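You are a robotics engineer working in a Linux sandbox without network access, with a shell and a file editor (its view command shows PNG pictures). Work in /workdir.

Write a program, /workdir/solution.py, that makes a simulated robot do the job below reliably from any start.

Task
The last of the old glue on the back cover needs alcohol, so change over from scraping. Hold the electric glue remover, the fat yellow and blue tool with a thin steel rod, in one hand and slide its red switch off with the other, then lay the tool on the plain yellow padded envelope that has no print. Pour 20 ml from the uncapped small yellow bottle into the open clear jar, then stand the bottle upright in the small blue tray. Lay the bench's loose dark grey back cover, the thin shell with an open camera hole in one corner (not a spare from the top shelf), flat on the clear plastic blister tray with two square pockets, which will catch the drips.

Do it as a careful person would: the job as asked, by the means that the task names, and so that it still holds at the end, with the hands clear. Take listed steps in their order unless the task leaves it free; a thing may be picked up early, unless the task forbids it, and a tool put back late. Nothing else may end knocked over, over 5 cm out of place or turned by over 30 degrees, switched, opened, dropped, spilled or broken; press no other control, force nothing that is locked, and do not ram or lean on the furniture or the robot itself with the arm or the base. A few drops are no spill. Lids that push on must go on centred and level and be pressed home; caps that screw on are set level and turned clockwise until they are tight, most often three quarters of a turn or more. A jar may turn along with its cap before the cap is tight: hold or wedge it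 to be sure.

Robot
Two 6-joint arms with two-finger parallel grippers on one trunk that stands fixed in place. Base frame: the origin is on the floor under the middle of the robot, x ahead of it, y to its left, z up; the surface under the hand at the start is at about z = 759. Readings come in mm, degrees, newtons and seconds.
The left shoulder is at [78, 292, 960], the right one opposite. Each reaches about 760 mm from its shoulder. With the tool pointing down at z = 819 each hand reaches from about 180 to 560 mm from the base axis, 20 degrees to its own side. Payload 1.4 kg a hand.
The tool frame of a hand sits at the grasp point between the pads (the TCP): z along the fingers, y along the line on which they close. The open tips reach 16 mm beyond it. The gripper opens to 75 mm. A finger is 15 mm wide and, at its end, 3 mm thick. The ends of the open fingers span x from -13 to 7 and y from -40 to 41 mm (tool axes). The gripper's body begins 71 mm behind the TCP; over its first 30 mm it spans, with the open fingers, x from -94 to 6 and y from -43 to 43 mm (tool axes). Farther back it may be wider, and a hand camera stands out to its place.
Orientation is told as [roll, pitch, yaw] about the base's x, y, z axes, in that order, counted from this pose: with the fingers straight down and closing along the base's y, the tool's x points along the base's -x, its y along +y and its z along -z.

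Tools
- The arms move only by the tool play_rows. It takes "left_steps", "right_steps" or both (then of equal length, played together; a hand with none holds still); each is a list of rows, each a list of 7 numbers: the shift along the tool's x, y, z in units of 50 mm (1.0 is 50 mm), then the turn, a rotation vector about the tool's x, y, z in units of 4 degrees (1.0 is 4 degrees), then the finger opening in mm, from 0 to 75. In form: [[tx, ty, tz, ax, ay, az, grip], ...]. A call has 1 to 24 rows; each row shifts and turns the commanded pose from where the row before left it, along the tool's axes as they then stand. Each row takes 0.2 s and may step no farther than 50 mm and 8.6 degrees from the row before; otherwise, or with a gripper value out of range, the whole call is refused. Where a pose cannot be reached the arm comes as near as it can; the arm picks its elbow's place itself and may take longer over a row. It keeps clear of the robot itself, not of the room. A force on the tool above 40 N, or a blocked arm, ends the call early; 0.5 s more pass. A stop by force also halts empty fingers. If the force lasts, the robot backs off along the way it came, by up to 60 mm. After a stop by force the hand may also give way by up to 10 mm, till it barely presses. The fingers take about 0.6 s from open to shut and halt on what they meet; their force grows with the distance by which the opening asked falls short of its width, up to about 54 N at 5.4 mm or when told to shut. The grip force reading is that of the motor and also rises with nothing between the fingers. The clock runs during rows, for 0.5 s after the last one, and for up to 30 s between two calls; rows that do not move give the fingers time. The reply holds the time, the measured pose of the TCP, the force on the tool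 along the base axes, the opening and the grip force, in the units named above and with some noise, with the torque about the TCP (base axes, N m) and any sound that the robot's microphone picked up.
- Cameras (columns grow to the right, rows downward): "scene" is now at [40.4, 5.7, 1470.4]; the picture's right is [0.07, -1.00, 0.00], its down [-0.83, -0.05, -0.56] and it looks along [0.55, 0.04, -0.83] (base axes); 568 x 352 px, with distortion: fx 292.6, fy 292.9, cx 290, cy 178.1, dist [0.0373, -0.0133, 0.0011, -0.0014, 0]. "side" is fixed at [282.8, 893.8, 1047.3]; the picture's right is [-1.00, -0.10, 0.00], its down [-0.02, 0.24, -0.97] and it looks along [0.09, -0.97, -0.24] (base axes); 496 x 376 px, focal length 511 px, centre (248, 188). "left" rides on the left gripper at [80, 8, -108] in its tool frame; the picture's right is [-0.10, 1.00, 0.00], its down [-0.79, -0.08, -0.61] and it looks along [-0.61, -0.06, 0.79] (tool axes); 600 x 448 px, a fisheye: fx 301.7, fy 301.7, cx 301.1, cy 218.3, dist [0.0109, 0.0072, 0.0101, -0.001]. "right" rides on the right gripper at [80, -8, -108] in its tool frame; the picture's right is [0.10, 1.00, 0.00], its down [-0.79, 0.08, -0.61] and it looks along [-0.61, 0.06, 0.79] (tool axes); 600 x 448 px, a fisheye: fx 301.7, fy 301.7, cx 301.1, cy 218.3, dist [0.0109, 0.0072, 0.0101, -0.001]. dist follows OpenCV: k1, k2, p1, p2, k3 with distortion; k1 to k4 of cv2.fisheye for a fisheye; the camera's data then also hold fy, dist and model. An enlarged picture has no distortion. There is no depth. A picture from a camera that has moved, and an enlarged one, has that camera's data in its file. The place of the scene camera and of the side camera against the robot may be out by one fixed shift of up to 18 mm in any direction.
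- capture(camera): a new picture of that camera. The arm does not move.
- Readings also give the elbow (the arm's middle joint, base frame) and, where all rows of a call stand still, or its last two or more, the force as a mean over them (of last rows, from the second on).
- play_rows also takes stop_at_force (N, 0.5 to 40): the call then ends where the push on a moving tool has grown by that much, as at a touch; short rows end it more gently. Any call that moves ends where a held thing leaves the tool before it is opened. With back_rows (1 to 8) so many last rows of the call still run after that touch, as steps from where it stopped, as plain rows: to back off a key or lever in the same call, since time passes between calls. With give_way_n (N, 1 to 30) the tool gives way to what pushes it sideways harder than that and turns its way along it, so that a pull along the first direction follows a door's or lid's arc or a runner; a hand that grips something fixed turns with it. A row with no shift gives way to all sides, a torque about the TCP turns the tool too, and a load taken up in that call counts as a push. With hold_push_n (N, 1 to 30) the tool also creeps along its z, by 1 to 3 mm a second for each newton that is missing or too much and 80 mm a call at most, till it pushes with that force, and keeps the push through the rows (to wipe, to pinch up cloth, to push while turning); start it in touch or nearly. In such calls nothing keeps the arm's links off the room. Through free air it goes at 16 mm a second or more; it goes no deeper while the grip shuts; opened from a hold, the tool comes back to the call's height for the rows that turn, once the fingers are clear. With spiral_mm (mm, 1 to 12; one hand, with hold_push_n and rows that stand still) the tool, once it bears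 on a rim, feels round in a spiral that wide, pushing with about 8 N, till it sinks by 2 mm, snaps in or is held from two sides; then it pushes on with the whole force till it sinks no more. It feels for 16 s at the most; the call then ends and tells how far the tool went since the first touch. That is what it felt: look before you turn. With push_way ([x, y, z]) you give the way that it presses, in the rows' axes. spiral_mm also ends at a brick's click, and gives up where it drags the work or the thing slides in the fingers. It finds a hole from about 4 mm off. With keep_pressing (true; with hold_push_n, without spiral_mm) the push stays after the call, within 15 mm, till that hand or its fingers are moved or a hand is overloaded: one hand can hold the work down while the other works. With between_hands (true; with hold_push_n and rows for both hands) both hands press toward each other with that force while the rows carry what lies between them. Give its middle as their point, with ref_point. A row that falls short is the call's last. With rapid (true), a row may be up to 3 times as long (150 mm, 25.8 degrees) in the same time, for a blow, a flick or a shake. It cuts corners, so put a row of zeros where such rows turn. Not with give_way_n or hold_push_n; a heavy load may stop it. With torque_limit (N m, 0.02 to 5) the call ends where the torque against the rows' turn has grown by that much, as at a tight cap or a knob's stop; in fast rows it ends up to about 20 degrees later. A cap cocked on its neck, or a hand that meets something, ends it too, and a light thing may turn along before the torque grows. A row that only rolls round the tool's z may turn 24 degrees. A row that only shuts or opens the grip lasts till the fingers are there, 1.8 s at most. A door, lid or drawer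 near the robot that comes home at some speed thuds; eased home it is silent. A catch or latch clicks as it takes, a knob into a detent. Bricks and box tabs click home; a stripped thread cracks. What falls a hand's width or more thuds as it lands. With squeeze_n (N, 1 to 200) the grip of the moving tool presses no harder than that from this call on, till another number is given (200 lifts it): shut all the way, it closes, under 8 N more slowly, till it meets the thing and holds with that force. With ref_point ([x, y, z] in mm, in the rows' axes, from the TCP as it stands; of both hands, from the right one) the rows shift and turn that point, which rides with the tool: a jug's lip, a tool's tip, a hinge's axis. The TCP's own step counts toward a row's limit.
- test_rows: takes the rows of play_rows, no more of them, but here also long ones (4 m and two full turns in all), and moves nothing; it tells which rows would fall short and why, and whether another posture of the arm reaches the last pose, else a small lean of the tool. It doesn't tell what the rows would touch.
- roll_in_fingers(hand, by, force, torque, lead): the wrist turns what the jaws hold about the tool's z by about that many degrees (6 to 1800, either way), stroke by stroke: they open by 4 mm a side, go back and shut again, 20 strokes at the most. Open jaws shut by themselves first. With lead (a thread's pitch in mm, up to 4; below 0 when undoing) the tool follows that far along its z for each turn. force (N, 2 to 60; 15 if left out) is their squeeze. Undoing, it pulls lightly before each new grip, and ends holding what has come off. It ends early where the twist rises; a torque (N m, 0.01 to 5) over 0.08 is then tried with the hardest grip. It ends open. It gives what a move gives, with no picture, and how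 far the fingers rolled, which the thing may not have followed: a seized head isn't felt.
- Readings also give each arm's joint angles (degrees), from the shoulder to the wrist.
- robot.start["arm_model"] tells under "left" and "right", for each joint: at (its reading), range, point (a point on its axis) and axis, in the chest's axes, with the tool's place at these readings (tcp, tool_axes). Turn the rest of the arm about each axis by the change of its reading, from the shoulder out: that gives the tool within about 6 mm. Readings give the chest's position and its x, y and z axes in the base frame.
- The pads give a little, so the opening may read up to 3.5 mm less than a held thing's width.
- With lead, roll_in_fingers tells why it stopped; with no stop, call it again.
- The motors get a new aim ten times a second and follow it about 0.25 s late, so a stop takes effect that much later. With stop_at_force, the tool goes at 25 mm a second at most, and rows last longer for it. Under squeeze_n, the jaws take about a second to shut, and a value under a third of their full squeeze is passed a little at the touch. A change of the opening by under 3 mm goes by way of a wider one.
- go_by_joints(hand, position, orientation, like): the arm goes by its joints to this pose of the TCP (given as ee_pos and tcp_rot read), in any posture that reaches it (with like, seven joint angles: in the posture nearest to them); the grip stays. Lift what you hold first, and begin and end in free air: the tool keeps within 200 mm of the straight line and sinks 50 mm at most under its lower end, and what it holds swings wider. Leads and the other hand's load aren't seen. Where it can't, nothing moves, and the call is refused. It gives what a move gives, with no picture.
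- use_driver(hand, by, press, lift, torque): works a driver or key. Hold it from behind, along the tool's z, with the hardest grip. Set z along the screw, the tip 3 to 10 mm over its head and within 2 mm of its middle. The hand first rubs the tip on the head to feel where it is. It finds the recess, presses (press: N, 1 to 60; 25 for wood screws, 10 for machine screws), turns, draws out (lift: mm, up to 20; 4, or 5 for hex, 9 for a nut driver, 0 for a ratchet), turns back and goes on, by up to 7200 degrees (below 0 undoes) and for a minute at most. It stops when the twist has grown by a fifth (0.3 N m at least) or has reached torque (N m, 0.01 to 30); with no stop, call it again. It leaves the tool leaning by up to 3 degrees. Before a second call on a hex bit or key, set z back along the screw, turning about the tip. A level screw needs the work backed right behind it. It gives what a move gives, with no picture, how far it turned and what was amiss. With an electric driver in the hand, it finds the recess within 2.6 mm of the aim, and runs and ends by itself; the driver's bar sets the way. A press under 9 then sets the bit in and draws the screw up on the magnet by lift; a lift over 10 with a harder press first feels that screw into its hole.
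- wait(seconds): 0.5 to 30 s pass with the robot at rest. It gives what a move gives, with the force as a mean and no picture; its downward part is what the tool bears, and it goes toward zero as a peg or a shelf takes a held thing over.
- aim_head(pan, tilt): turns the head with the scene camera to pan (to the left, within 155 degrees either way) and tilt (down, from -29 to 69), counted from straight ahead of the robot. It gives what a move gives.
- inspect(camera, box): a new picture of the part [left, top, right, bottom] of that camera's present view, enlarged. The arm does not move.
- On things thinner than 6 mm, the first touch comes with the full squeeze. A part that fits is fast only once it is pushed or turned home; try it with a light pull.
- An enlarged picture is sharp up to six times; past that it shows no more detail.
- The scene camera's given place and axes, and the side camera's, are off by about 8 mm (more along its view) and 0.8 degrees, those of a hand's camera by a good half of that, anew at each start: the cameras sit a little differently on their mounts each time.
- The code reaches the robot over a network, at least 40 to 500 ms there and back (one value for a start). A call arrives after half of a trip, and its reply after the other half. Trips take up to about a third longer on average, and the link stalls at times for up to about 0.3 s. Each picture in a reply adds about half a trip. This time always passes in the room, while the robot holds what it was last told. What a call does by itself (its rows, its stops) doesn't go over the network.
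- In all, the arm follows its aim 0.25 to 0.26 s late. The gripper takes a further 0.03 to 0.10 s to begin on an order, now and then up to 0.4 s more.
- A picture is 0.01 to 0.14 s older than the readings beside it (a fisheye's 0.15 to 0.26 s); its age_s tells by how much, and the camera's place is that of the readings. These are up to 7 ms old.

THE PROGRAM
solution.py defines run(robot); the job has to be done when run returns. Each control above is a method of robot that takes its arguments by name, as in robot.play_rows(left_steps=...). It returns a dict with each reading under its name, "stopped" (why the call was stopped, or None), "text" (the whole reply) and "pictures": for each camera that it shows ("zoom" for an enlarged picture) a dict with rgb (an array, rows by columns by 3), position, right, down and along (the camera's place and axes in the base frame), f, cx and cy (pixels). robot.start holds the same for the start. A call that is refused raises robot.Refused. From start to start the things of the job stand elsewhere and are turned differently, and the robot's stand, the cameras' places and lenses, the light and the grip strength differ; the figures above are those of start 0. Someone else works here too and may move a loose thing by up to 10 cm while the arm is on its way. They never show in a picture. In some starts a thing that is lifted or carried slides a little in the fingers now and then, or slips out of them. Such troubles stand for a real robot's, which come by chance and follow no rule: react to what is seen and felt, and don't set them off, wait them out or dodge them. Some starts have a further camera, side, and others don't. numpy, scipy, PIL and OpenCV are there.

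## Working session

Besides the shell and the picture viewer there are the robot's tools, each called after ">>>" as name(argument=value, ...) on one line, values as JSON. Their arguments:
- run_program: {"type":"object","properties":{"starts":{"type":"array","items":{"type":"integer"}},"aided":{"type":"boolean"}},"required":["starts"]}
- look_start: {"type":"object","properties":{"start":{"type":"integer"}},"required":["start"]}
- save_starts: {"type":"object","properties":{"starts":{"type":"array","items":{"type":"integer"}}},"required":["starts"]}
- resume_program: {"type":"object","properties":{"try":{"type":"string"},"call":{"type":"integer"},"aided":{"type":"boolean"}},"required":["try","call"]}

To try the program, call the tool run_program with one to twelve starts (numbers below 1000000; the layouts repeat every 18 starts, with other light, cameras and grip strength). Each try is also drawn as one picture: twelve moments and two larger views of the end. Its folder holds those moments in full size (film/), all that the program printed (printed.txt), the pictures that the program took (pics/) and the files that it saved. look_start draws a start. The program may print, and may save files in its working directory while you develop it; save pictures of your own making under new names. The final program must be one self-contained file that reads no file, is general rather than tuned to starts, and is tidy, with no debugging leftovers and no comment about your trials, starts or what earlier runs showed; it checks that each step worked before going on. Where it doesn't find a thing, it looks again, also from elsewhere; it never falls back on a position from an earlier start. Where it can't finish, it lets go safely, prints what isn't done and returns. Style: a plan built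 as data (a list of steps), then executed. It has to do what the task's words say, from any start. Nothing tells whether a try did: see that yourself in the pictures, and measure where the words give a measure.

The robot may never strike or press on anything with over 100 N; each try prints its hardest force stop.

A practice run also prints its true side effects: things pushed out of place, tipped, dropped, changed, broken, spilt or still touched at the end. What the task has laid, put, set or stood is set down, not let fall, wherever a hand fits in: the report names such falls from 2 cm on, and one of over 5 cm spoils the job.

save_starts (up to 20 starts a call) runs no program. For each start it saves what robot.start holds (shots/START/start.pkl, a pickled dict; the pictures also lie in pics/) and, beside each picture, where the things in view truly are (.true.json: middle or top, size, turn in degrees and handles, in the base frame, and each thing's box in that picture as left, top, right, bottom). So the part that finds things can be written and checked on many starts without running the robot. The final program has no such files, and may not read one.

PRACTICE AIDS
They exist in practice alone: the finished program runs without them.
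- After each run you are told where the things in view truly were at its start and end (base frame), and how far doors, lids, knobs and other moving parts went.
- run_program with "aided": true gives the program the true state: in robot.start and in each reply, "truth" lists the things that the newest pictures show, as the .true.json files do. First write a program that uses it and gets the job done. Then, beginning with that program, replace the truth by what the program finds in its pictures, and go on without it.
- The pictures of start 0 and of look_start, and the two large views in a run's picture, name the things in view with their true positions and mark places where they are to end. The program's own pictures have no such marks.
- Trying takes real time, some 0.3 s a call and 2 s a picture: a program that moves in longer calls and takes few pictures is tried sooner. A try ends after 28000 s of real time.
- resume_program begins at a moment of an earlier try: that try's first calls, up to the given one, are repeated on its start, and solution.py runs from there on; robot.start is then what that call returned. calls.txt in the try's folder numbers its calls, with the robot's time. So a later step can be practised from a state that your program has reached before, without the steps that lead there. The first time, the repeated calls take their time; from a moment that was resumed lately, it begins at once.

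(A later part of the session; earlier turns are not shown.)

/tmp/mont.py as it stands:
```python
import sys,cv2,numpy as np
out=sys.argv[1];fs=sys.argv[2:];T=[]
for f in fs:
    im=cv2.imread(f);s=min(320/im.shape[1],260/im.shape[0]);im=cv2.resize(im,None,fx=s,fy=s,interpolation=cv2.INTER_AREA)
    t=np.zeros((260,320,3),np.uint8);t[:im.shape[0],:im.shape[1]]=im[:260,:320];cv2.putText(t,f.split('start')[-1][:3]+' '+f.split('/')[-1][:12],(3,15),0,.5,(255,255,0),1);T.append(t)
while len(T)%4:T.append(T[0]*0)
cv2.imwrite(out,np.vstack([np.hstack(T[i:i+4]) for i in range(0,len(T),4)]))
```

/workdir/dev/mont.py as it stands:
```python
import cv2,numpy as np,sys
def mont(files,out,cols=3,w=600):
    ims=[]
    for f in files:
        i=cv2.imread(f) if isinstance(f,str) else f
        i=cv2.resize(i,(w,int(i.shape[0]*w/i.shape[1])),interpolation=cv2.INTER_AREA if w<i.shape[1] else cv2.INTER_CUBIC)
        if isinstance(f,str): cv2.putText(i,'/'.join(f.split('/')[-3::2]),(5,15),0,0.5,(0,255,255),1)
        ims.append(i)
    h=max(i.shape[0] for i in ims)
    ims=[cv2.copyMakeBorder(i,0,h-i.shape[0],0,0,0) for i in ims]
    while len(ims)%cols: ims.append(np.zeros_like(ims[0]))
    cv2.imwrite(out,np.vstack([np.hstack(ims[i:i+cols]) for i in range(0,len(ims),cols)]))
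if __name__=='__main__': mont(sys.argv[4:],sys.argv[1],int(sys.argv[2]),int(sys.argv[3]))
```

```bash
cd /workdir; sed -n 120,200p runs/048_start143/calls.txt | cut -c1-220; cat runs/048_start143/printed.txt
```

```text
120 192.2 s play_rows
121 193.2 s play_rows
122 195.1 s play_rows
123 197.0 s play_rows
124 197.3 s inspect
125 199.2 s play_rows
126 199.6 s inspect
127 205.9 s play_rows
128 210.0 s play_rows
129 210.3 s inspect
130 211.3 s inspect
131 214.8 s play_rows
132 220.1 s play_rows
133 221.9 s wait
134 222.2 s inspect
135 223.4 s inspect
136 224.4 s inspect
137 224.9 s inspect
138 225.4 s inspect
139 228.2 s play_rows
140 229.3 s play_rows
141 229.6 s inspect
142 230.2 s inspect
143 230.7 s inspect
144 231.7 s inspect
145 234.4 s play_rows
146 239.6 s play_rows
147 243.6 s play_rows
148 244.0 s inspect
149 245.0 s inspect
150 246.3 s inspect
151 251.7 s play_rows
152 257.2 s play_rows
153 259.0 s wait
154 259.4 s inspect
155 261.0 s inspect
156 262.1 s inspect
157 262.6 s inspect
158 263.2 s inspect
159 264.2 s inspect
160 267.7 s play_rows
161 268.9 s play_rows
162 269.3 s inspect
163 269.9 s inspect
164 270.4 s inspect
165 272.7 s play_rows
166 273.1 s inspect
167 273.7 s inspect
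168 274.4 s inspect
169 276.6 s play_rows
170 277.6 s play_rows
171 278.6 s play_rows
172 278.9 s inspect
173 279.5 s inspect
174 280.1 s inspect
175 282.2 s play_rows
176 282.5 s inspect
177 283.0 s inspect
178 283.6 s inspect
179 285.7 s play_rows
180 286.0 s inspect
181 286.5 s inspect
182 287.1 s inspect
183 288.9 s play_rows
184 289.2 s inspect
185 289.8 s inspect
186 290.3 s inspect
187 292.0 s play_rows
188 292.4 s inspect
189 292.9 s inspect
190 293.4 s inspect
191 295.1 s play_rows
192 295.6 s inspect
193 296.1 s inspect
194 296.6 s inspect
195 298.3 s play_rows
196 298.7 s inspect
197 299.2 s inspect
198 299.8 s inspect
199 301.5 s play_rows
200 301.9 s inspect
Done: 20.5 of 20 ml poured
```

```bash
cd /workdir/runs/048_start143; ls pics/*.png | sed 's/pics\///' | tr '\n' ' '; ls; ls film; cd pics; python /tmp/mont.py /tmp/m.png 147_zoom.png 149_zoom.png 153_zoom.png 154_zoom.png 159_zoom.png 160_zoom.png 161_zoom.png 162_zoom.png 163_zoom.png $(ls 16[4-9]_zoom.png 17?_zoom.png 18[0-6]_zoom.png 2>/dev/null | head -15)
```

```text
000_left.png 000_right.png 000_scene.png 000_side.png 003_zoom.png 004_zoom.png 007_scene.png 008_zoom.png 009_zoom.png 010_zoom.png 011_zoom.png 012_zoom.png 013_zoom.png 014_zoom.png 017_zoom.png 021_zoom.png 024_zoom.png 036_zoom.png 038_zoom.png 042_zoom.png 048_zoom.png 052_zoom.png 072_zoom.png 075_zoom.png 081_zoom.png 084_zoom.png 089_zoom.png 091_zoom.png 094_zoom.png 095_zoom.png 097_zoom.png 098_zoom.png 116_zoom.png 122_zoom.png 123_zoom.png 126_zoom.png 127_zoom.png 129_zoom.png 130_zoom.png 133_zoom.png 137_zoom.png 147_zoom.png 149_zoom.png 153_zoom.png 154_zoom.png 159_zoom.png 160_zoom.png 161_zoom.png 162_zoom.png 163_zoom.png 166_zoom.png 167_zoom.png 168_zoom.png 169_zoom.png 174_zoom.png 175_zoom.png 176_zoom.png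 181_zoom.png 182_zoom.png 183_zoom.png 184_zoom.png 185_zoom.png 186_zoom.png 190_zoom.png 191_zoom.png 192_zoom.png 194_zoom.png 195_zoom.png 196_zoom.png 200_zoom.png 201_zoom.png 202_zoom.png 205_zoom.png 206_zoom.png 207_zoom.png 209_zoom.png 210_zoom.png 211_zoom.png 213_zoom.png 214_zoom.png 215_zoom.png 217_zoom.png 218_zoom.png 219_zoom.png 221_zoom.png 222_zoom.png 223_zoom.png 226_zoom.png 227_zoom.png 228_zoom.png 230_zoom.png 231_zoom.png 232_zoom.png 234_zoom.png 235_zoom.png 236_zoom.png 238_zoom.png 239_zoom.png 240_zoom.png 242_zoom.png 243_zoom.png 244_zoom.png 247_zoom.png 248_zoom.png 249_zoom.png 252_zoom.png 253_zoom.png 254_zoom.png 256_zoom.png 258_zoom.png 260_zoom.png 262_zoom.png 264_zoom.png 266_zoom.png 269_zoom.png 271_zoom.png 273_zoom.png 275_zoom.png 277_zoom.png 279_zoom.png 281_zoom.png 283_zoom.png 285_zoom.png 287_zoom.png 290_zoom.png 293_zoom.png 297_zoom.png 298_zoom.png 301_zoom.png 302_zoom.png 304_zoom.png 305_zoom.png 318_zoom.png 323_zoom.png 324_zoom.png 327_zoom.png 331_zoom.png 334_zoom.png 345_zoom.png 347_zoom.png 350_zoom.png 352_zoom.png 353_zoom.png 355_zoom.png 356_zoom.png 375_zoom.png 380_zoom.png 381_zoom.png calls.txt
film
film.png
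pics
printed.txt
solution.py
00_0s.png
01_49s.png
02_65s.png
03_91s.png
04_114s.png
05_143s.png
06_174s.png
07_220s.png
08_282s.png
09_349s.png
10_415s.png
11_486s.png
```

View /tmp/m.png

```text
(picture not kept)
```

```bash
cd /workdir; sed -n 1,700p solution.py
```

```text
"""Change over from scraping to alcohol: switch the glue remover off and lay it away, pour, and lay the cover out.

Things are found by fitting their outlines and colours to the pictures, first with the scene camera and then with the
camera of the hand that goes for them. PLAN, at the end of the file, lists the steps.
"""
from collections import Counter, namedtuple
from itertools import product

import cv2
import numpy as np
from scipy.spatial import ConvexHull
from scipy.spatial.distance import cdist
from scipy.spatial.transform import Rotation

TABLE = 759.0


class Trouble(Exception):
    """A step cannot be finished."""


# ---------------------------------------------------------------- poses (4 x 4, mm and degrees)

def shift(x=0.0, y=0.0, z=0.0):
    pose = np.eye(4)
    pose[:3, 3] = x, y, z
    return pose


def turn(x=0.0, y=0.0, z=0.0):
    pose = np.eye(4)
    pose[:3, :3] = cv2.Rodrigues(np.radians([x, y, z]))[0]
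    return pose


def place(pose):
    return pose[..., :3, 3]


def turning(pose):
    return Rotation.from_matrix(pose[:3, :3]).as_rotvec(degrees=True)


def heading(pose):
    return np.degrees(np.arctan2(pose[1, 0], pose[0, 0]))


def carry(pose, points):
    return np.asarray(points, float) @ np.swapaxes(pose[..., :3, :3], -1, -2) + (
        place(pose) if pose.ndim == 2 else place(pose)[:, None])


def put(pose, point):
    """The same orientation at another place."""
    return shift(*(np.asarray(point) - place(pose))) @ pose


def upright(pose):
    return shift(*place(pose)) @ turn(z=heading(pose))


def unit(vectors):
    return vectors / (np.linalg.norm(vectors, axis=-1, keepdims=True) + 1e-9)


def straight(start, end, step=20.0, swing=6.0):
    """Poses along the straight way from start to end, without the start."""
    way, angle = place(end) - place(start), turning(inv(start) @ end)
    count = int(np.ceil(max(np.linalg.norm(way) / step, np.linalg.norm(angle) / swing, 1e-6)))
    return [shift(*way * k) @ start @ turn(*angle * k) for k in np.arange(1, count + 1) / count]


def downward(yaw=0.0, lean=0.0):
    """Fingers down, leaning toward the yaw direction; a negative lean lifts the camera."""
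    return turn(z=yaw) @ turn(y=-lean) @ DOWN


inv, norm = np.linalg.inv, np.linalg.norm
DOWN = np.diag([-1.0, 1.0, -1.0, 1.0])


# ---------------------------------------------------------------- arms

UPPER_ARM, FOREARM, CRANK, WRIST_LINK = 264.0, 252.2, 13.76, 74.0
WRIST = np.array([-44.0, 0.0, -166.4])      # where the last two joint axes meet, tool frame
LIMITS = np.array([(-80, -40, 26, -85, -76, -115), (80, 120, 168, 85, 76, 115)])
PLATFORM_FRONT, PLATFORM_TOP = 172.0, 872.0    # with the margin that the arms keep from it
DEEPEST = 28.0                              # how far below its expected height a surface is felt for
FINGER = np.array([(5, 16, 3), (-6, 16, 3), (-20, -3, 6), (-35, -22, 9), (-48, -35, 16), (-60, -45, 20),
                   (-77, -52, 25), (-94, -55, 26), (-94, -68, 26), (-44, -68, 26), (6, -68, 26),
                   (6, -55, 26), (6, -38, 17), (6, -18, 8), (6, 0, 5)], float)    # x, z, thickness


def hand_spheres(opening, side):
    """The gripper as rows of x, y, z, radius in the tool frame."""
    rows = [(x, s * (opening / 2 + t * outer), z, 0) for x, z, t in FINGER for s in (-1, 1) for outer in (0, 1)]
    rows += [(x, y, z, 0) for x in (6, -19, -44, -69, -94) for y in (-43, -21, 0, 21, 43) for z in (-72, -90)]
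    rows += [(-44, 0, -105, 31), (-44, 0, -135, 31), (-44, 0, -166, 42), (-84, 0, -100, 16),
             (80, 8 * side, -108, 18), (50, 6 * side, -110, 8), (20, 4 * side, -112, 8)]
    return np.array(rows, float)


class Arm:
    def __init__(self, link, name):
        self.link, self.name = link, name
        self.side = 1 if name == "left" else -1
        self.shoulder = np.array(link.reading["chest position"]) + [60, 300 * self.side, 0]
        self.bias = np.eye(4)                # the hand's true turn against its reading, as the camera shows it
        self.aim = self.pose
        self.opening = 75.0

    @property
    def pose(self):
        reading = self.link.reading
        roll, pitch, yaw = reading[self.name + "_tcp_rot"]
        return shift(*reading[self.name + "_ee_pos"]) @ turn(z=yaw) @ turn(y=pitch) @ turn(x=roll) @ DOWN @ self.bias

    @property
    def width(self):
        return self.link.reading[self.name + "_gripper_width"]

    @property
    def squeeze(self):
        return self.link.reading[self.name + "_finger_force"]

    def level_by(self, seen):
        """Correct the hand's tilt by a thing that is known to stand level; returns the thing's corrected pose."""
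        before = self.pose
        correction = inv(before) @ put(turn(*np.degrees(np.cross(seen[:3, 2], [0, 0, 1]))) @ before, place(before))
        self.bias, self.aim = self.bias @ correction, self.aim @ correction
        return upright(self.pose @ inv(before) @ seen)

    def joints(self, poses):
        """Joint angles with the elbow up: azimuth, shoulder, elbow, wrist pitch, wrist swing, roll."""
        poses = poses @ inv(self.bias)
        x, z = poses[..., :3, 0], poses[..., :3, 2]
        way = place(poses) + poses[..., :3, :3] @ WRIST - self.shoulder
        out = unit(way * [1, 1, 0])
        across = np.cross([0, 0, 1], out)
        pitch = np.arctan2((z * out).sum(-1), z[..., 2]) % (2 * np.pi)
        swing = np.arcsin(np.clip((z * across).sum(-1), -1, 1))
        plain = np.cos(pitch)[..., None] * out - np.sin(pitch)[..., None] * [0, 0, 1]
        roll = np.arctan2((np.cross(plain, x) * z).sum(-1), (plain * x).sum(-1))
        reach = (way * out).sum(-1) - 20 - WRIST_LINK * np.sin(pitch)
        rise = way[..., 2] - WRIST_LINK * np.cos(pitch)
        bend = np.arccos(np.clip((reach ** 2 + rise ** 2 - UPPER_ARM ** 2 - FOREARM ** 2)
                                 / (2 * UPPER_ARM * FOREARM), -1, 1))
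        bent = bend.clip(min=np.radians(LIMITS[0, 2] - CRANK))      # the others allow for an elbow at its limit
        upper = np.arctan2(reach, rise) - np.arctan2(FOREARM * np.sin(bent), UPPER_ARM + FOREARM * np.cos(bent))
        angles = np.arctan2(out[..., 1], out[..., 0]), upper, bend, pitch - upper - bent, swing, roll
        return np.degrees(np.stack(angles, -1)) + [0, 0, CRANK, -CRANK, 0, 0]

    def forward(self, q):
        pose = shift(*self.shoulder) @ turn(z=q[0]) @ shift(x=20) @ turn(y=q[1]) @ shift(z=UPPER_ARM)
        pose = pose @ turn(y=q[2] - CRANK) @ shift(z=FOREARM) @ turn(y=q[3] + CRANK) @ shift(z=WRIST_LINK)
        return pose @ turn(x=-q[4]) @ turn(z=q[5]) @ shift(*-WRIST) @ self.bias

    def slack(self, poses):
        """Degrees left to the nearest joint limit; those of a nearly straight elbow give little reach."""
        q = self.joints(np.asarray(poses))
        return np.minimum((q - LIMITS[0]) * [1, 1, 0.5, 1, 1, 1], LIMITS[1] - q).min(-1)

    def spheres(self, poses, own):
        """Centres (poses x n x 3) and radii: the hand's own, the wrist's motor, the elbow's bulge, the forearm (5)."""
        q = np.radians(self.joints(poses))
        out = np.stack([np.cos(q[:, 0]), np.sin(q[:, 0]), 0 * q[:, 0]], -1)

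        def along(angle, length, above=0):
            sin, cos = np.sin(angle)[:, None], np.cos(angle)[:, None]
            return (length * sin - above * cos) * out + (length * cos + above * sin) * [0, 0, 1]
        elbow, fore = self.shoulder + 20 * out + along(q[:, 1], UPPER_ARM), q[:, 1] + q[:, 2] - np.radians(CRANK)
        links = [along(fore, FOREARM) + along(q[:, 1:4].sum(1), WRIST_LINK, 66), along(fore, 32, 50)]
        links = elbow[:, None] + np.stack(links + [along(fore, k * FOREARM / 4) for k in range(5)], 1)
        return np.concatenate([carry(poses, own[:, :3]), links], 1), np.r_[own[:, 3], 38, 78, 55, 50, 47, 45, 50]

    def body_gaps(self, spheres):
        """For each pose of the spheres, the least gap from hand and load to the robot's platform or the upper arm."""
        centres, radii, upper = spheres[0][:, :-7], spheres[1][:-7], spheres[0][:, -5:-4] - self.shoulder
        platform = np.maximum(centres[..., 0] - PLATFORM_FRONT, centres[..., 2] - PLATFORM_TOP)
        share = ((centres - self.shoulder) * upper).sum(-1, keepdims=True) / (upper ** 2).sum(-1, keepdims=True)
        beside = norm(centres - self.shoulder - share.clip(0, 1) * upper, axis=-1) - 73
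        return (np.minimum(platform, beside) - radii).min(1)

    def arc(self, start, end, step):
        """Poses along the way by joints from start to end, without the start."""
        first, last = np.clip(self.joints(np.array([start, end])), *LIMITS)
        count = int(max(norm(place(end) - place(start)) / step, abs(last - first).max() / step * 5)) + 1
        return [self.forward(first + (last - first) * k / count) for k in range(1, count + 1)]

    def follow(self, path, opening=None, **options):
        """Play the poses, one a row. Returns False where the arm was stopped or fell short."""
        if opening is not None:
            self.opening = float(opening)
        path = [pose for before, after in zip([self.aim, *path], path) for pose in straight(before, after, 48, 8.4)]
        for first in range(0, len(path), 24):
            rows = []
            for pose in path[first:first + 24]:
                step, self.aim = self.bias @ inv(self.aim) @ pose @ inv(self.bias), pose
                rows.append([*map(float, place(step) / 50), *map(float, turning(step) / 4), self.opening])
            reply = self.link.call("play_rows", **{self.name + "_steps": rows}, **options)
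            lag = inv(self.aim) @ self.pose         # short rows can fall short without a word
            if reply["stopped"] or "short" in reply["text"] or norm(turning(lag)) > 7 or norm(place(lag)) > 45:
                self.aim = self.pose
                return False
        return True

    def move(self, goal, step=20.0, **options):
        return self.follow(straight(self.aim, goal, step, step / 3), **options)

    def grip(self, opening, **options):
        self.follow([self.aim] * 3, opening, **options)

    def toward(self, goal, share):
        """The aim that takes the hand this share of the way from where it reads to the goal."""
        gap, angle = place(goal) - place(self.pose), turning(goal @ inv(self.pose))
        return put(turn(*share * angle) @ self.aim, place(self.aim) + share * gap)

    def settle(self, goal, within=1.5, step=15.0, tries=6):
        """Go to the goal and take out what the soft joints leave between it and the reading."""
        for _ in range(tries):
            if norm(place(goal) - place(self.pose)) < within and norm(turning(goal @ inv(self.pose))) < 0.6 * within:
                break
            if not self.move(self.toward(goal, 0.9), step) or norm(place(self.aim) - place(self.pose)) > 22:
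                break
        return norm(place(goal) - place(self.pose)) < 3 * within + 2

    def lower(self, goal, press=4.0, deepest=DEEPEST):
        """Sink in short steps until the hand rests on something; returns how far above the goal that is.

        It rests when so many mm of asked way are lost. Sticking joints lose some too, so it takes more at the
        outset and high above the goal.
        """
        height, lost, moving = self.pose[2, 3] - goal[2, 3], 0.0, False
        for _ in range(40):
            if height < -deepest or lost >= (press + np.clip(0.7 * (height - 3), 0, 15) if moving else 22):
                break
            step, aim = np.clip(height / 2.5, 2.0, 10.0), self.toward(goal, 0.6 * (height > 3))
            if not self.move(shift(z=self.aim[2, 3] - aim[2, 3] - step) @ aim, 6):
                break
            sunk = height - (self.pose[2, 3] - goal[2, 3])
            height, moving = height - sunk, moving or sunk > 0.6 * step
            lost = lost + step - sunk if sunk < 0.4 * step else 0.0
        return height


class Link:
    """The robot and its newest readings."""

    def __init__(self, robot):
        self.robot, self.reading = robot, dict(robot.start)

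    def call(self, control, **arguments):
        try:
            reply = getattr(self.robot, control)(**arguments)
        except self.robot.Refused as refusal:
            raise Trouble(f"{control} was refused: {refusal}")
        self.reading.update(reply)
        return reply


# ---------------------------------------------------------------- pictures and shapes

def rounded(length, width, radius, z=0.0, x=0.0, y=0.0):
    """A closed, level outline with round corners."""
    angles = (np.arange(49) + 0.5) * np.pi / 24
    circle = np.stack([np.cos(angles), np.sin(angles)], 1)
    flat = radius * circle + np.sign(circle) * [length / 2 - radius, width / 2 - radius] + [x, y]
    return np.c_[flat, np.full(49, z)]


def ring(radius, z):
    return rounded(2 * radius, 2 * radius, radius, z)


def area(length, width, z, x=0.0, y=0.0):
    """Points that fill a level rectangle."""
    xs, ys = (np.linspace(-size / 2, size / 2, int(np.clip(size / 3, 2, 12))) for size in (length, width))
    return np.array([(x + a, y + b, z) for a in xs for b in ys])


def dotted(line, spacing=2.0):
    """Evenly spaced points on a polyline, each with its direction: rows of six numbers."""
    line = np.asarray(line, float)
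    lengths = np.r_[0, np.cumsum(norm(np.diff(line, axis=0), axis=1))]
    marks = np.linspace(0, lengths[-1], int(lengths[-1] / spacing) + 2)
    dots = np.stack([np.interp(marks, lengths, line[:, k]) for k in range(3)], 1)
    return np.c_[(dots[1:] + dots[:-1]) / 2, unit(np.diff(dots, axis=0))]


def ramp(values, low, high):
    return np.clip((values - low) / (high - low), 0, 1)


def edge_field(rgb, smooth):
    """Per pixel, the squared colour gradient as a complex number (two channels)."""
    lab = cv2.GaussianBlur(cv2.cvtColor(rgb, cv2.COLOR_RGB2Lab), (0, 0), 0.8) * np.float32([1, 1.3, 1.3])
    gx, gy = (cv2.Sobel(lab, -1, k, 1 - k, scale=0.125) for k in (1, 0))
    return cv2.GaussianBlur(np.dstack([(gx * gx - gy * gy).sum(2), 2 * (gx * gy).sum(2)]), (0, 0), smooth)


def tint(rgb, colour):
    """How well each pixel of a white-balanced picture has the colour, from 0 to 1."""
    hue, sat, value = cv2.split(cv2.cvtColor(rgb, cv2.COLOR_RGB2HSV))
    if colour in HUES:
        middle, spread, least = HUES[colour]
        return ramp(abs((hue - middle + 180) % 360 - 180), spread + 4, spread) * ramp(sat, least - 0.1, least) * ramp(
            value, 0.12, 0.2)
    if colour == "slate":
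        return ramp((rgb[..., 2] - rgb[..., 0]) / (value + 0.05), 0.03, 0.1) * ramp(sat, 0.55, 0.45)
    if colour == "pale":
        return ramp(value, 0.5, 0.62) * ramp(sat, 0.45, 0.35)
    if colour == "glint":
        peaks = cv2.morphologyEx(value, cv2.MORPH_TOPHAT, np.ones((7, 7))) * ramp(sat, 0.35, 0.2)
        return ramp(cv2.GaussianBlur(peaks, (0, 0), 3), 0.015, 0.05)
    return ramp(value, 0.24, 0.16)


HUES = {"yellow": (49, 11, 0.5), "blue": (224, 20, 0.5), "red": (356, 10, 0.6)}     # hue, spread, saturation


class View:
< truncated lines 322-454 >
...s, ys = (cell * np.arange(-(size // cell) - pad, size // cell + pad + 1) for size in np.broadcast_to(reach, 2))
        fine = np.dstack(np.meshgrid(*(v[0] + cell * (np.arange(2 * len(v)) / 2 - 0.25) for v in (xs, ys))))

        def layer(image, z, measure):
            pixels = view.pixels(carry(guess, np.dstack([fine, np.full(fine.shape[:2], z)])))
            clear = cv2.erode(view.sample(view.clear, pixels), np.ones((5, 5)))
            return [cv2.GaussianBlur(cv2.resize(part * clear, (len(xs), len(ys)), interpolation=cv2.INTER_AREA),
                                     (0, 0), 0.9) for part in cv2.split(measure(view.sample(image, pixels)))]

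        def directions(rgb):
            field = edge_field(rgb, 1.0)
            return field / (norm(field, axis=2, keepdims=True) + 1.0)

        terms = [(layer(tint(view.rgb, colour), points[:, 2].mean(), np.asarray)[0], points, weight / len(points), None)
                 for colour, weight, points in self.patches]
        levels = np.round(self.lines[:, 2] / 6)
        for dots in (self.lines[levels == level] for level in np.unique(levels)):
            parts = layer(cv2.GaussianBlur(view.rgb, (0, 0), 0.7), dots[:, 2].mean(), directions)
            terms += [(part, dots, 2 / len(self.lines), wave) for part, wave in zip(parts, (np.cos, np.sin))]
        best, best_yaw = np.full((len(ys), len(xs)), -9.0, np.float32), np.zeros((len(ys), len(xs)))
        swing = min(swing, self.turns / 2)
        for yaw in np.arange(-swing, max(swing, 1), 5):
            score = 0
            for image, points, weight, wave in terms:
                if wave:
                    weight = weight * wave(2 * (np.arctan2(points[:, 4], points[:, 3]) + np.radians(yaw + 90)))
                cells = np.round(carry(turn(z=yaw), points[:, :3]) / cell).astype(int) + pad
                kernel = np.zeros((2 * pad + 1, 2 * pad + 1), np.float32)
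                np.add.at(kernel, (cells[:, 1], cells[:, 0]), weight)
                score = score + cv2.filter2D(image, -1, kernel, borderType=cv2.BORDER_CONSTANT)
            best_yaw[score > best], best = yaw, np.maximum(best, score)
        best, best_yaw, found = best[pad:-pad, pad:-pad].copy(), best_yaw[pad:-pad, pad:-pad], []
        for _ in range(count):
            row, column = np.unravel_index(best.argmax(), best.shape)
            pose = guess @ shift(xs[column + pad], ys[row + pad]) @ turn(z=best_yaw[row, column])
            found.append((best[row, column], pose))
            cv2.circle(best, (int(column), int(row)), 6, -9.0, -1)
        return found

    def find(self, view, guess, reach, swing=180, depths=(-0.06, -0.03, 0, 0.03, 0.06), floor=(TABLE, np.inf)):
        """The best pose near the guess and its merit.

        depths are the changes of distance to try, as fractions; floor is the height at which it should stand,
        with its doubt.
        """
        ray = place(guess) - place(view.pose)
        found = [item for depth in depths for item in self.search(view, shift(*ray * depth) @ guess, reach, swing, 4)]
        fits = [self.fit(view, pose) for _, pose in sorted(found, key=lambda item: -item[0])[:8]]
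        best = max(fits + [self.fit(view, guess, (8, 8, 5, 2, 2, 3))],
                   key=lambda pose: self.rank(view, pose) - ((pose[2, 3] - floor[0]) / floor[1]) ** 2)
        return best, self.merit(view, best)

    def fit(self, view, start, doubt=(30, 30, 10, 3, 3, 20), first=4.0):
        """Lay the edges on the picture's; doubt tells how far the start may be off (mm, degrees, own axes)."""
        doubt, state = np.array(doubt, float), np.zeros(6)

        def posed(values):
            return start @ shift(*values[:3]) @ turn(*values[3:])

        for spread in np.repeat(np.geomspace(first, 0.5, 6), 2):
            pose, offsets = posed(state), spread * np.linspace(-2.2, 2.2, 45)
            dots = self.dots(pose, view)
            strength, at, normal, scale = view.profiles(dots, offsets)
            peaks = strength * (strength >= np.maximum(np.roll(strength, 1, 1), np.roll(strength, -1, 1)))
            peaks = peaks[:, 1:-1] ** 2 * np.exp(-(offsets[1:-1] / spread) ** 2 / 2)
            gaps, trust = offsets[1:-1][peaks.argmax(1)], ramp(peaks.max(1), 0.02, 0.3)
            own = carry(inv(pose), dots[:, :3])
            slopes = np.stack([((view.pixels(carry(posed(state + nudge), own)) - at) * normal).sum(1) / scale / 0.01
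                               for nudge in 0.01 * np.eye(6)], 1)
            step = np.zeros(6)
            for _ in range(4):
                weights = trust / (1 + ((gaps - slopes @ step) / (0.5 * spread)) ** 2) / (2 * spread ** 2)
                step = np.linalg.solve(slopes.T * weights @ slopes + np.diag(doubt ** -2),
                                       slopes.T @ (weights * gaps) - state / doubt ** 2)
            state += step
        return posed(state)

    def rank(self, view, pose):
        """Like the merit, but it tells an exact fit from a near one."""
        return self.merit(view, pose) * (1 + self.sharpness(view, pose))

    def sharpness(self, view, pose):
        """The mean strength of the picture's edges right under the shape's."""
        return view.profiles(self.dots(pose, view), np.zeros(1))[0].mean()

    def merit(self, view, pose):
        """From 0 to 1: how much of the edges and colours the view confirms at this pose."""
        strength, at, _, scale = view.profiles(self.dots(pose, view), np.linspace(-0.7, 0.7, 9))
        seen = view.sample(view.clear, at)[:, 0]
        edges = ramp(strength.max(1), 0.25, 0.45) @ seen / max(seen.sum(), 0.55 * len(seen))
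        agree = total = 1e-6
        for colour, weight, points in self.patches:
            at = view.pixels(carry(pose, points))
            seen, has = (view.sample(image, at)[:, 0] for image in (view.clear, tint(view.rgb, colour)))
            agree += abs(weight) * np.mean(seen * (has if weight > 0 else 1 - has))
            total += abs(weight) * np.mean(seen)
        return edges * agree / total


def girdle(x, scale=1.0):
    """The glue remover's cross-section at x; its rod points along +x."""
    circle = ring(1.0, 0.0)[:, :2]
    section = np.sign(circle) * abs(circle) ** 0.7 * [17.7, 12.3] * scale
    return np.c_[np.full(len(section), x), section[:, 0], section[:, 1] + 12.5]


def fingertips(opening):
    """The outline of both fingers as the hand's own camera sees it, tool frame."""
    inner = np.array([(-35.6, 0, -22), (-26.4, 0, -6), (-20.4, 0, 3), (-14, 0, 10), (-8.6, 0, 16), (-6, 0, 17),
                      (-1.5, 0, 17)])
    outer = np.array([(6, 0.9, 11.3), (6, 2.4, 6.3), (6, 4.3, -5), (6, 6, -14.3), (6, 13.3, -31.7)])
    return Shape(0, 0, 0, lines=[(line + [0, opening / 2, 0]) * [1, s, 1] for line in (inner, outer) for s in (-1, 1)])


def front_arc(radius, z):
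    """The part of a ring that faces +x."""
    angles = np.radians(np.arange(-70, 71, 5))
    return np.c_[radius * np.cos(angles), radius * np.sin(angles), np.full(len(angles), z)]


def jar_shape(line):
    """The clear jar, with one more line that shows in it."""
    wall = [ring(27.6, 0), ring(30, 3.5), ring(30, 46), ring(27.9, 53), ring(27.9, 64)]
    return Shape(30, 64, 0, lines=[ring(27.9, 64), ring(25.8, 64), line], solids=[np.vstack(wall)])


def tool_shape(roll):
    """The glue remover as it lies when rolled about its rod; at 0 the switch is on top."""
    own = shift(z=-carry(turn(x=roll), girdle(0) - [0, 0, 12.5])[:, 2].min()) @ turn(x=roll) @ shift(z=-12.5)
    body = [girdle(x, scale) for x, scale in ((-50.5, 0.25), (-48, 0.66), (-43, 0.93), (-36, 1),
                                              (36, 1), (43, 0.93), (48, 0.78), (50.5, 0.59))]
    slot = [rounded(16.4, 9.3, 0.5, 25, -4.1), [(-14, -7.3, 24.5), (7, -7.3, 24.5)]]
    skin = dotted(girdle(0))
    skin = skin[carry(turn(x=roll), skin[:, 3:])[:, 1] < -0.7, :3]
    blue, yellow = skin[:, 1] < np.where(skin[:, 2] < 12, 2, -9), skin[:, 1] > 7
    zones = [("blue", 1, skin[blue], (-10, -3, 4)), ("yellow", 1.5, skin[yellow], (-41, -10, -3, 4)),
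             ("pale", 1, skin, (12, 20, 28, 36))]
    return Shape(55, carry(own, girdle(0))[:, 2].max(), 360, lines=[] if roll else slot,
                 bands=[carry(own, line) for line in [girdle(x) for x in (-36, -13.8, 7, 39)] + slot * bool(roll)],
                 solids=[carry(own, np.vstack(body))], extra=[carry(own, (x, 0, 12.5)) for x in (70, 85, 100, 113)],
                 patches=[(colour, weight, carry(own, np.vstack([part + [x, 0, 0] for x in xs])))
                          for colour, weight, part, xs in zones if len(part)])


JAR_RADIUS, FIRST_LEVEL = 28.17, 26.5       # of the liquid in the jar
TOOL_SHAPES = {roll: tool_shape(roll) for roll in range(-150, 181, 30)}
SHAPES = {
    "envelope": Shape(98, 3, 180, lines=[rounded(92, 172, 1, 2), rounded(80, 159.5, 4, 3.5)],
                      patches=[("yellow", 1, area(80, 160, 2)), ("yellow", -1, rounded(104, 184, 4, 2))]),
    "cover": Shape(87, 2, 360, lines=[rounded(73, 158, 9, 1.5), rounded(28.3, 39.5, 7, 1.5, -16.3, 52.7)],
                   patches=[("slate", 0.4, area(62, 100, 2, 0, -22)), ("slate", -0.1, area(18, 28, 2, -16, 53))]),
    "blister": Shape(100, 4, 360, lines=[rounded(102.6, 169.5, 7, 1), rounded(94, 160.7, 8, 1),
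                                         rounded(87.4, 154, 9, 2.2), rounded(14.4, 14.4, 7.2, 3, -29.4, -65.3),
                                         rounded(33.5, 30.2, 3, 0.6, 4, 35.5), rounded(31.8, 31.6, 3, 0.6, 6, -23.7)],
                     patches=[("glint", 0.5, rounded(72, 130, 5, 3))]),
    "tray": Shape(49, 12, 180, lines=[rounded(80, 56, 6, 12), rounded(74, 50, 3, 12)],
                  patches=[("blue", 1, area(70, 46, 8)), ("blue", -0.5, rounded(100, 76, 10, 8))]),
    "jar": jar_shape(ring(JAR_RADIUS, FIRST_LEVEL)),
    "bottle": Shape(18, 95, 0, lines=[ring(8.6, 95)], solids=[np.vstack([ring(17.5, 0), ring(18, 66), ring(14.5, 72)])],
                    patches=[("yellow", 1, ring(15, 10)), ("yellow", 1, ring(15, 65))]),
    "cap": Shape(13, 49, 0, solids=[np.vstack([ring(13, 0), ring(13, 22)])],
                 patches=[("dark", 1, ring(7, 12)), ("dark", -1, ring(36, 12))]),
    "tool": TOOL_SHAPES[0],
}


# ---------------------------------------------------------------- how each thing is handled

ROUND = [turn(z=yaw) for yaw in range(0, 360, 10)]
OBSTACLES = ("jar", "bottle", "tray", "cap", "tool")
GENTLE, FIRM = 15, 200      # squeeze in N
SQUEEZES = {"tool": GENTLE, "bottle": FIRM, "cover": GENTLE}    # what only the tips hold can shoot out of a firm grip
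Grip = namedtuple("Grip", "pose width opening near flaw")
GRIPS = {   # the TCP's pose in the thing's frame, width held, opening before, height of the last look, demerit
    "tool": [Grip(shift(-28, 0, 20) @ downward(0, lean), 35, 52, 28, rank / 40)
             for rank, lean in enumerate((35, 30, 25, 40, 20, 45))],
    "bottle": [Grip(shift(z=53) @ downward(0, -33), 35, 75, 35, 0)],
    "cover": [Grip(shift(x, 51) @ downward(yaw, lean) @ shift(z=-16), width, width + 20, 22, flaw + abs(lean) / 150)
              for x, width, flaw in ((17, 38, 0), (-33.5, 6, 0.5))      # the strips on either side of the camera hole
              for lean in (0, 12, -12, 24, -24) for yaw in (90, -90)],
}
Support = namedtuple("Support", "rests leeway")
SUPPORTS = {    # the poses in which a thing may lie on it, best first; how far off the middle (x, y) it may end
    "envelope": Support([turn(z=way + skew) @ shift(-12, 0, 3) for skew in (0, 15, -15) for way in (90, -90)],
                        (25, 50)),
    "tray": Support([shift(z=2) @ pose for pose in ROUND], (21, 9)),
    "blister": Support([turn(z=way + skew) @ shift(z=4) for skew in (0, 10, -10) for way in (0, 180)], (16, 20)),
}
SWITCH_FRONT, SWITCH_BACK, SWITCH_TRAVEL = 4.0, -4.0, 6.0       # along the glue remover, while it is on
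LAMP = (-36.5, 0, 25)
POURS = [(way, spin) for spin in (40, -40, 25, -25, 0) for way in range(0, 360, 15)]
POUR_TILTS = (0, 45, 70, 95)
MOUTH = np.array([0.0, 0.0, 95.0])      # of the bottle
SWELL = 0.6                             # ml by which the stirred surface reads too high while the stream runs
GUSH = 2.0                              # ml that come at once when the stream starts afresh


def pouring(way, spin, tilt):
    """The bottle's pose in the jar's frame, tilted with its lip so far short of the middle as the stream carries."""
    lip = SHAPES["jar"].height + np.interp(tilt, (0, 30, 45, 60, 85), (125, 100, 72, 46, 24))
    return turn(z=way) @ shift(-13, 0, lip) @ turn(y=tilt) @ shift(-9) @ shift(*-MOUTH) @ turn(z=180 + spin)


def halfway(vantage, goal):
    """A pose on the way down from the vantage to the goal."""
    return shift(*0.55 * (place(vantage) - place(goal))[:2], 68) @ goal


def gaps_between(first, second):
    """For each pose of the first set of spheres, the least gap to any pose of the second."""
    (centres, radii), (others, sizes) = first, second
    gaps = cdist(centres.reshape(-1, 3), others.reshape(-1, 3)) - np.tile(sizes, len(others))
    return (gaps.min(1).reshape(len(centres), -1) - radii).min(1)


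# ---------------------------------------------------------------- moving and looking

class Bench:
    """Knows where the things are, finds them, and moves the hands among them."""

    def __init__(self, robot):
        self.link = Link(robot)
        self.arms = [Arm(self.link, name) for name in ("left", "right")]
        self.cameras = {arm: Camera(self.link, arm.name, robot.start["pictures"][arm.name], arm) for arm in self.arms}
        self.scene = None
        self.things, self.shapes = {}, dict(SHAPES)     # by name: its pose, and what it looks like at present
        self.missing, self.upset = set(), set()         # names of what was searched for in vain, or may have rolled
        self.held = self.hand = None                    # what is held, and by which arm
        self.grip = self.seat = None                    # how it is held, and its pose in the tool frame

    def other(self, arm):
        return self.arms[arm is self.arms[0]]

    def bulk(self, arm, opened=False):
        """The hand and what it holds, as rows of x, y, z, radius in the tool frame; opened, as when it lets go."""
        if arm is not self.hand:
            return hand_spheres(arm.opening, arm.side)
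        points = carry(self.seat, SHAPES[self.held].bulk)
        hand = hand_spheres(self.grip.opening if opened else self.grip.width, arm.side)
        return np.vstack([hand, np.c_[points, np.zeros(len(points))]])

    def gaps(self, name, spheres):
        """For each pose of the spheres, the least gap to the thing."""
        (centres, radii), foot = spheres, place(self.things[name])
        out = norm(centres[..., :2] - foot[:2], axis=-1) - self.shapes[name].radius
        up = centres[..., 2] - foot[2] - self.shapes[name].height
        return (np.where((out > 0) & (up > 0), np.hypot(out, up), np.maximum(out, up)) - radii).min(1)
```

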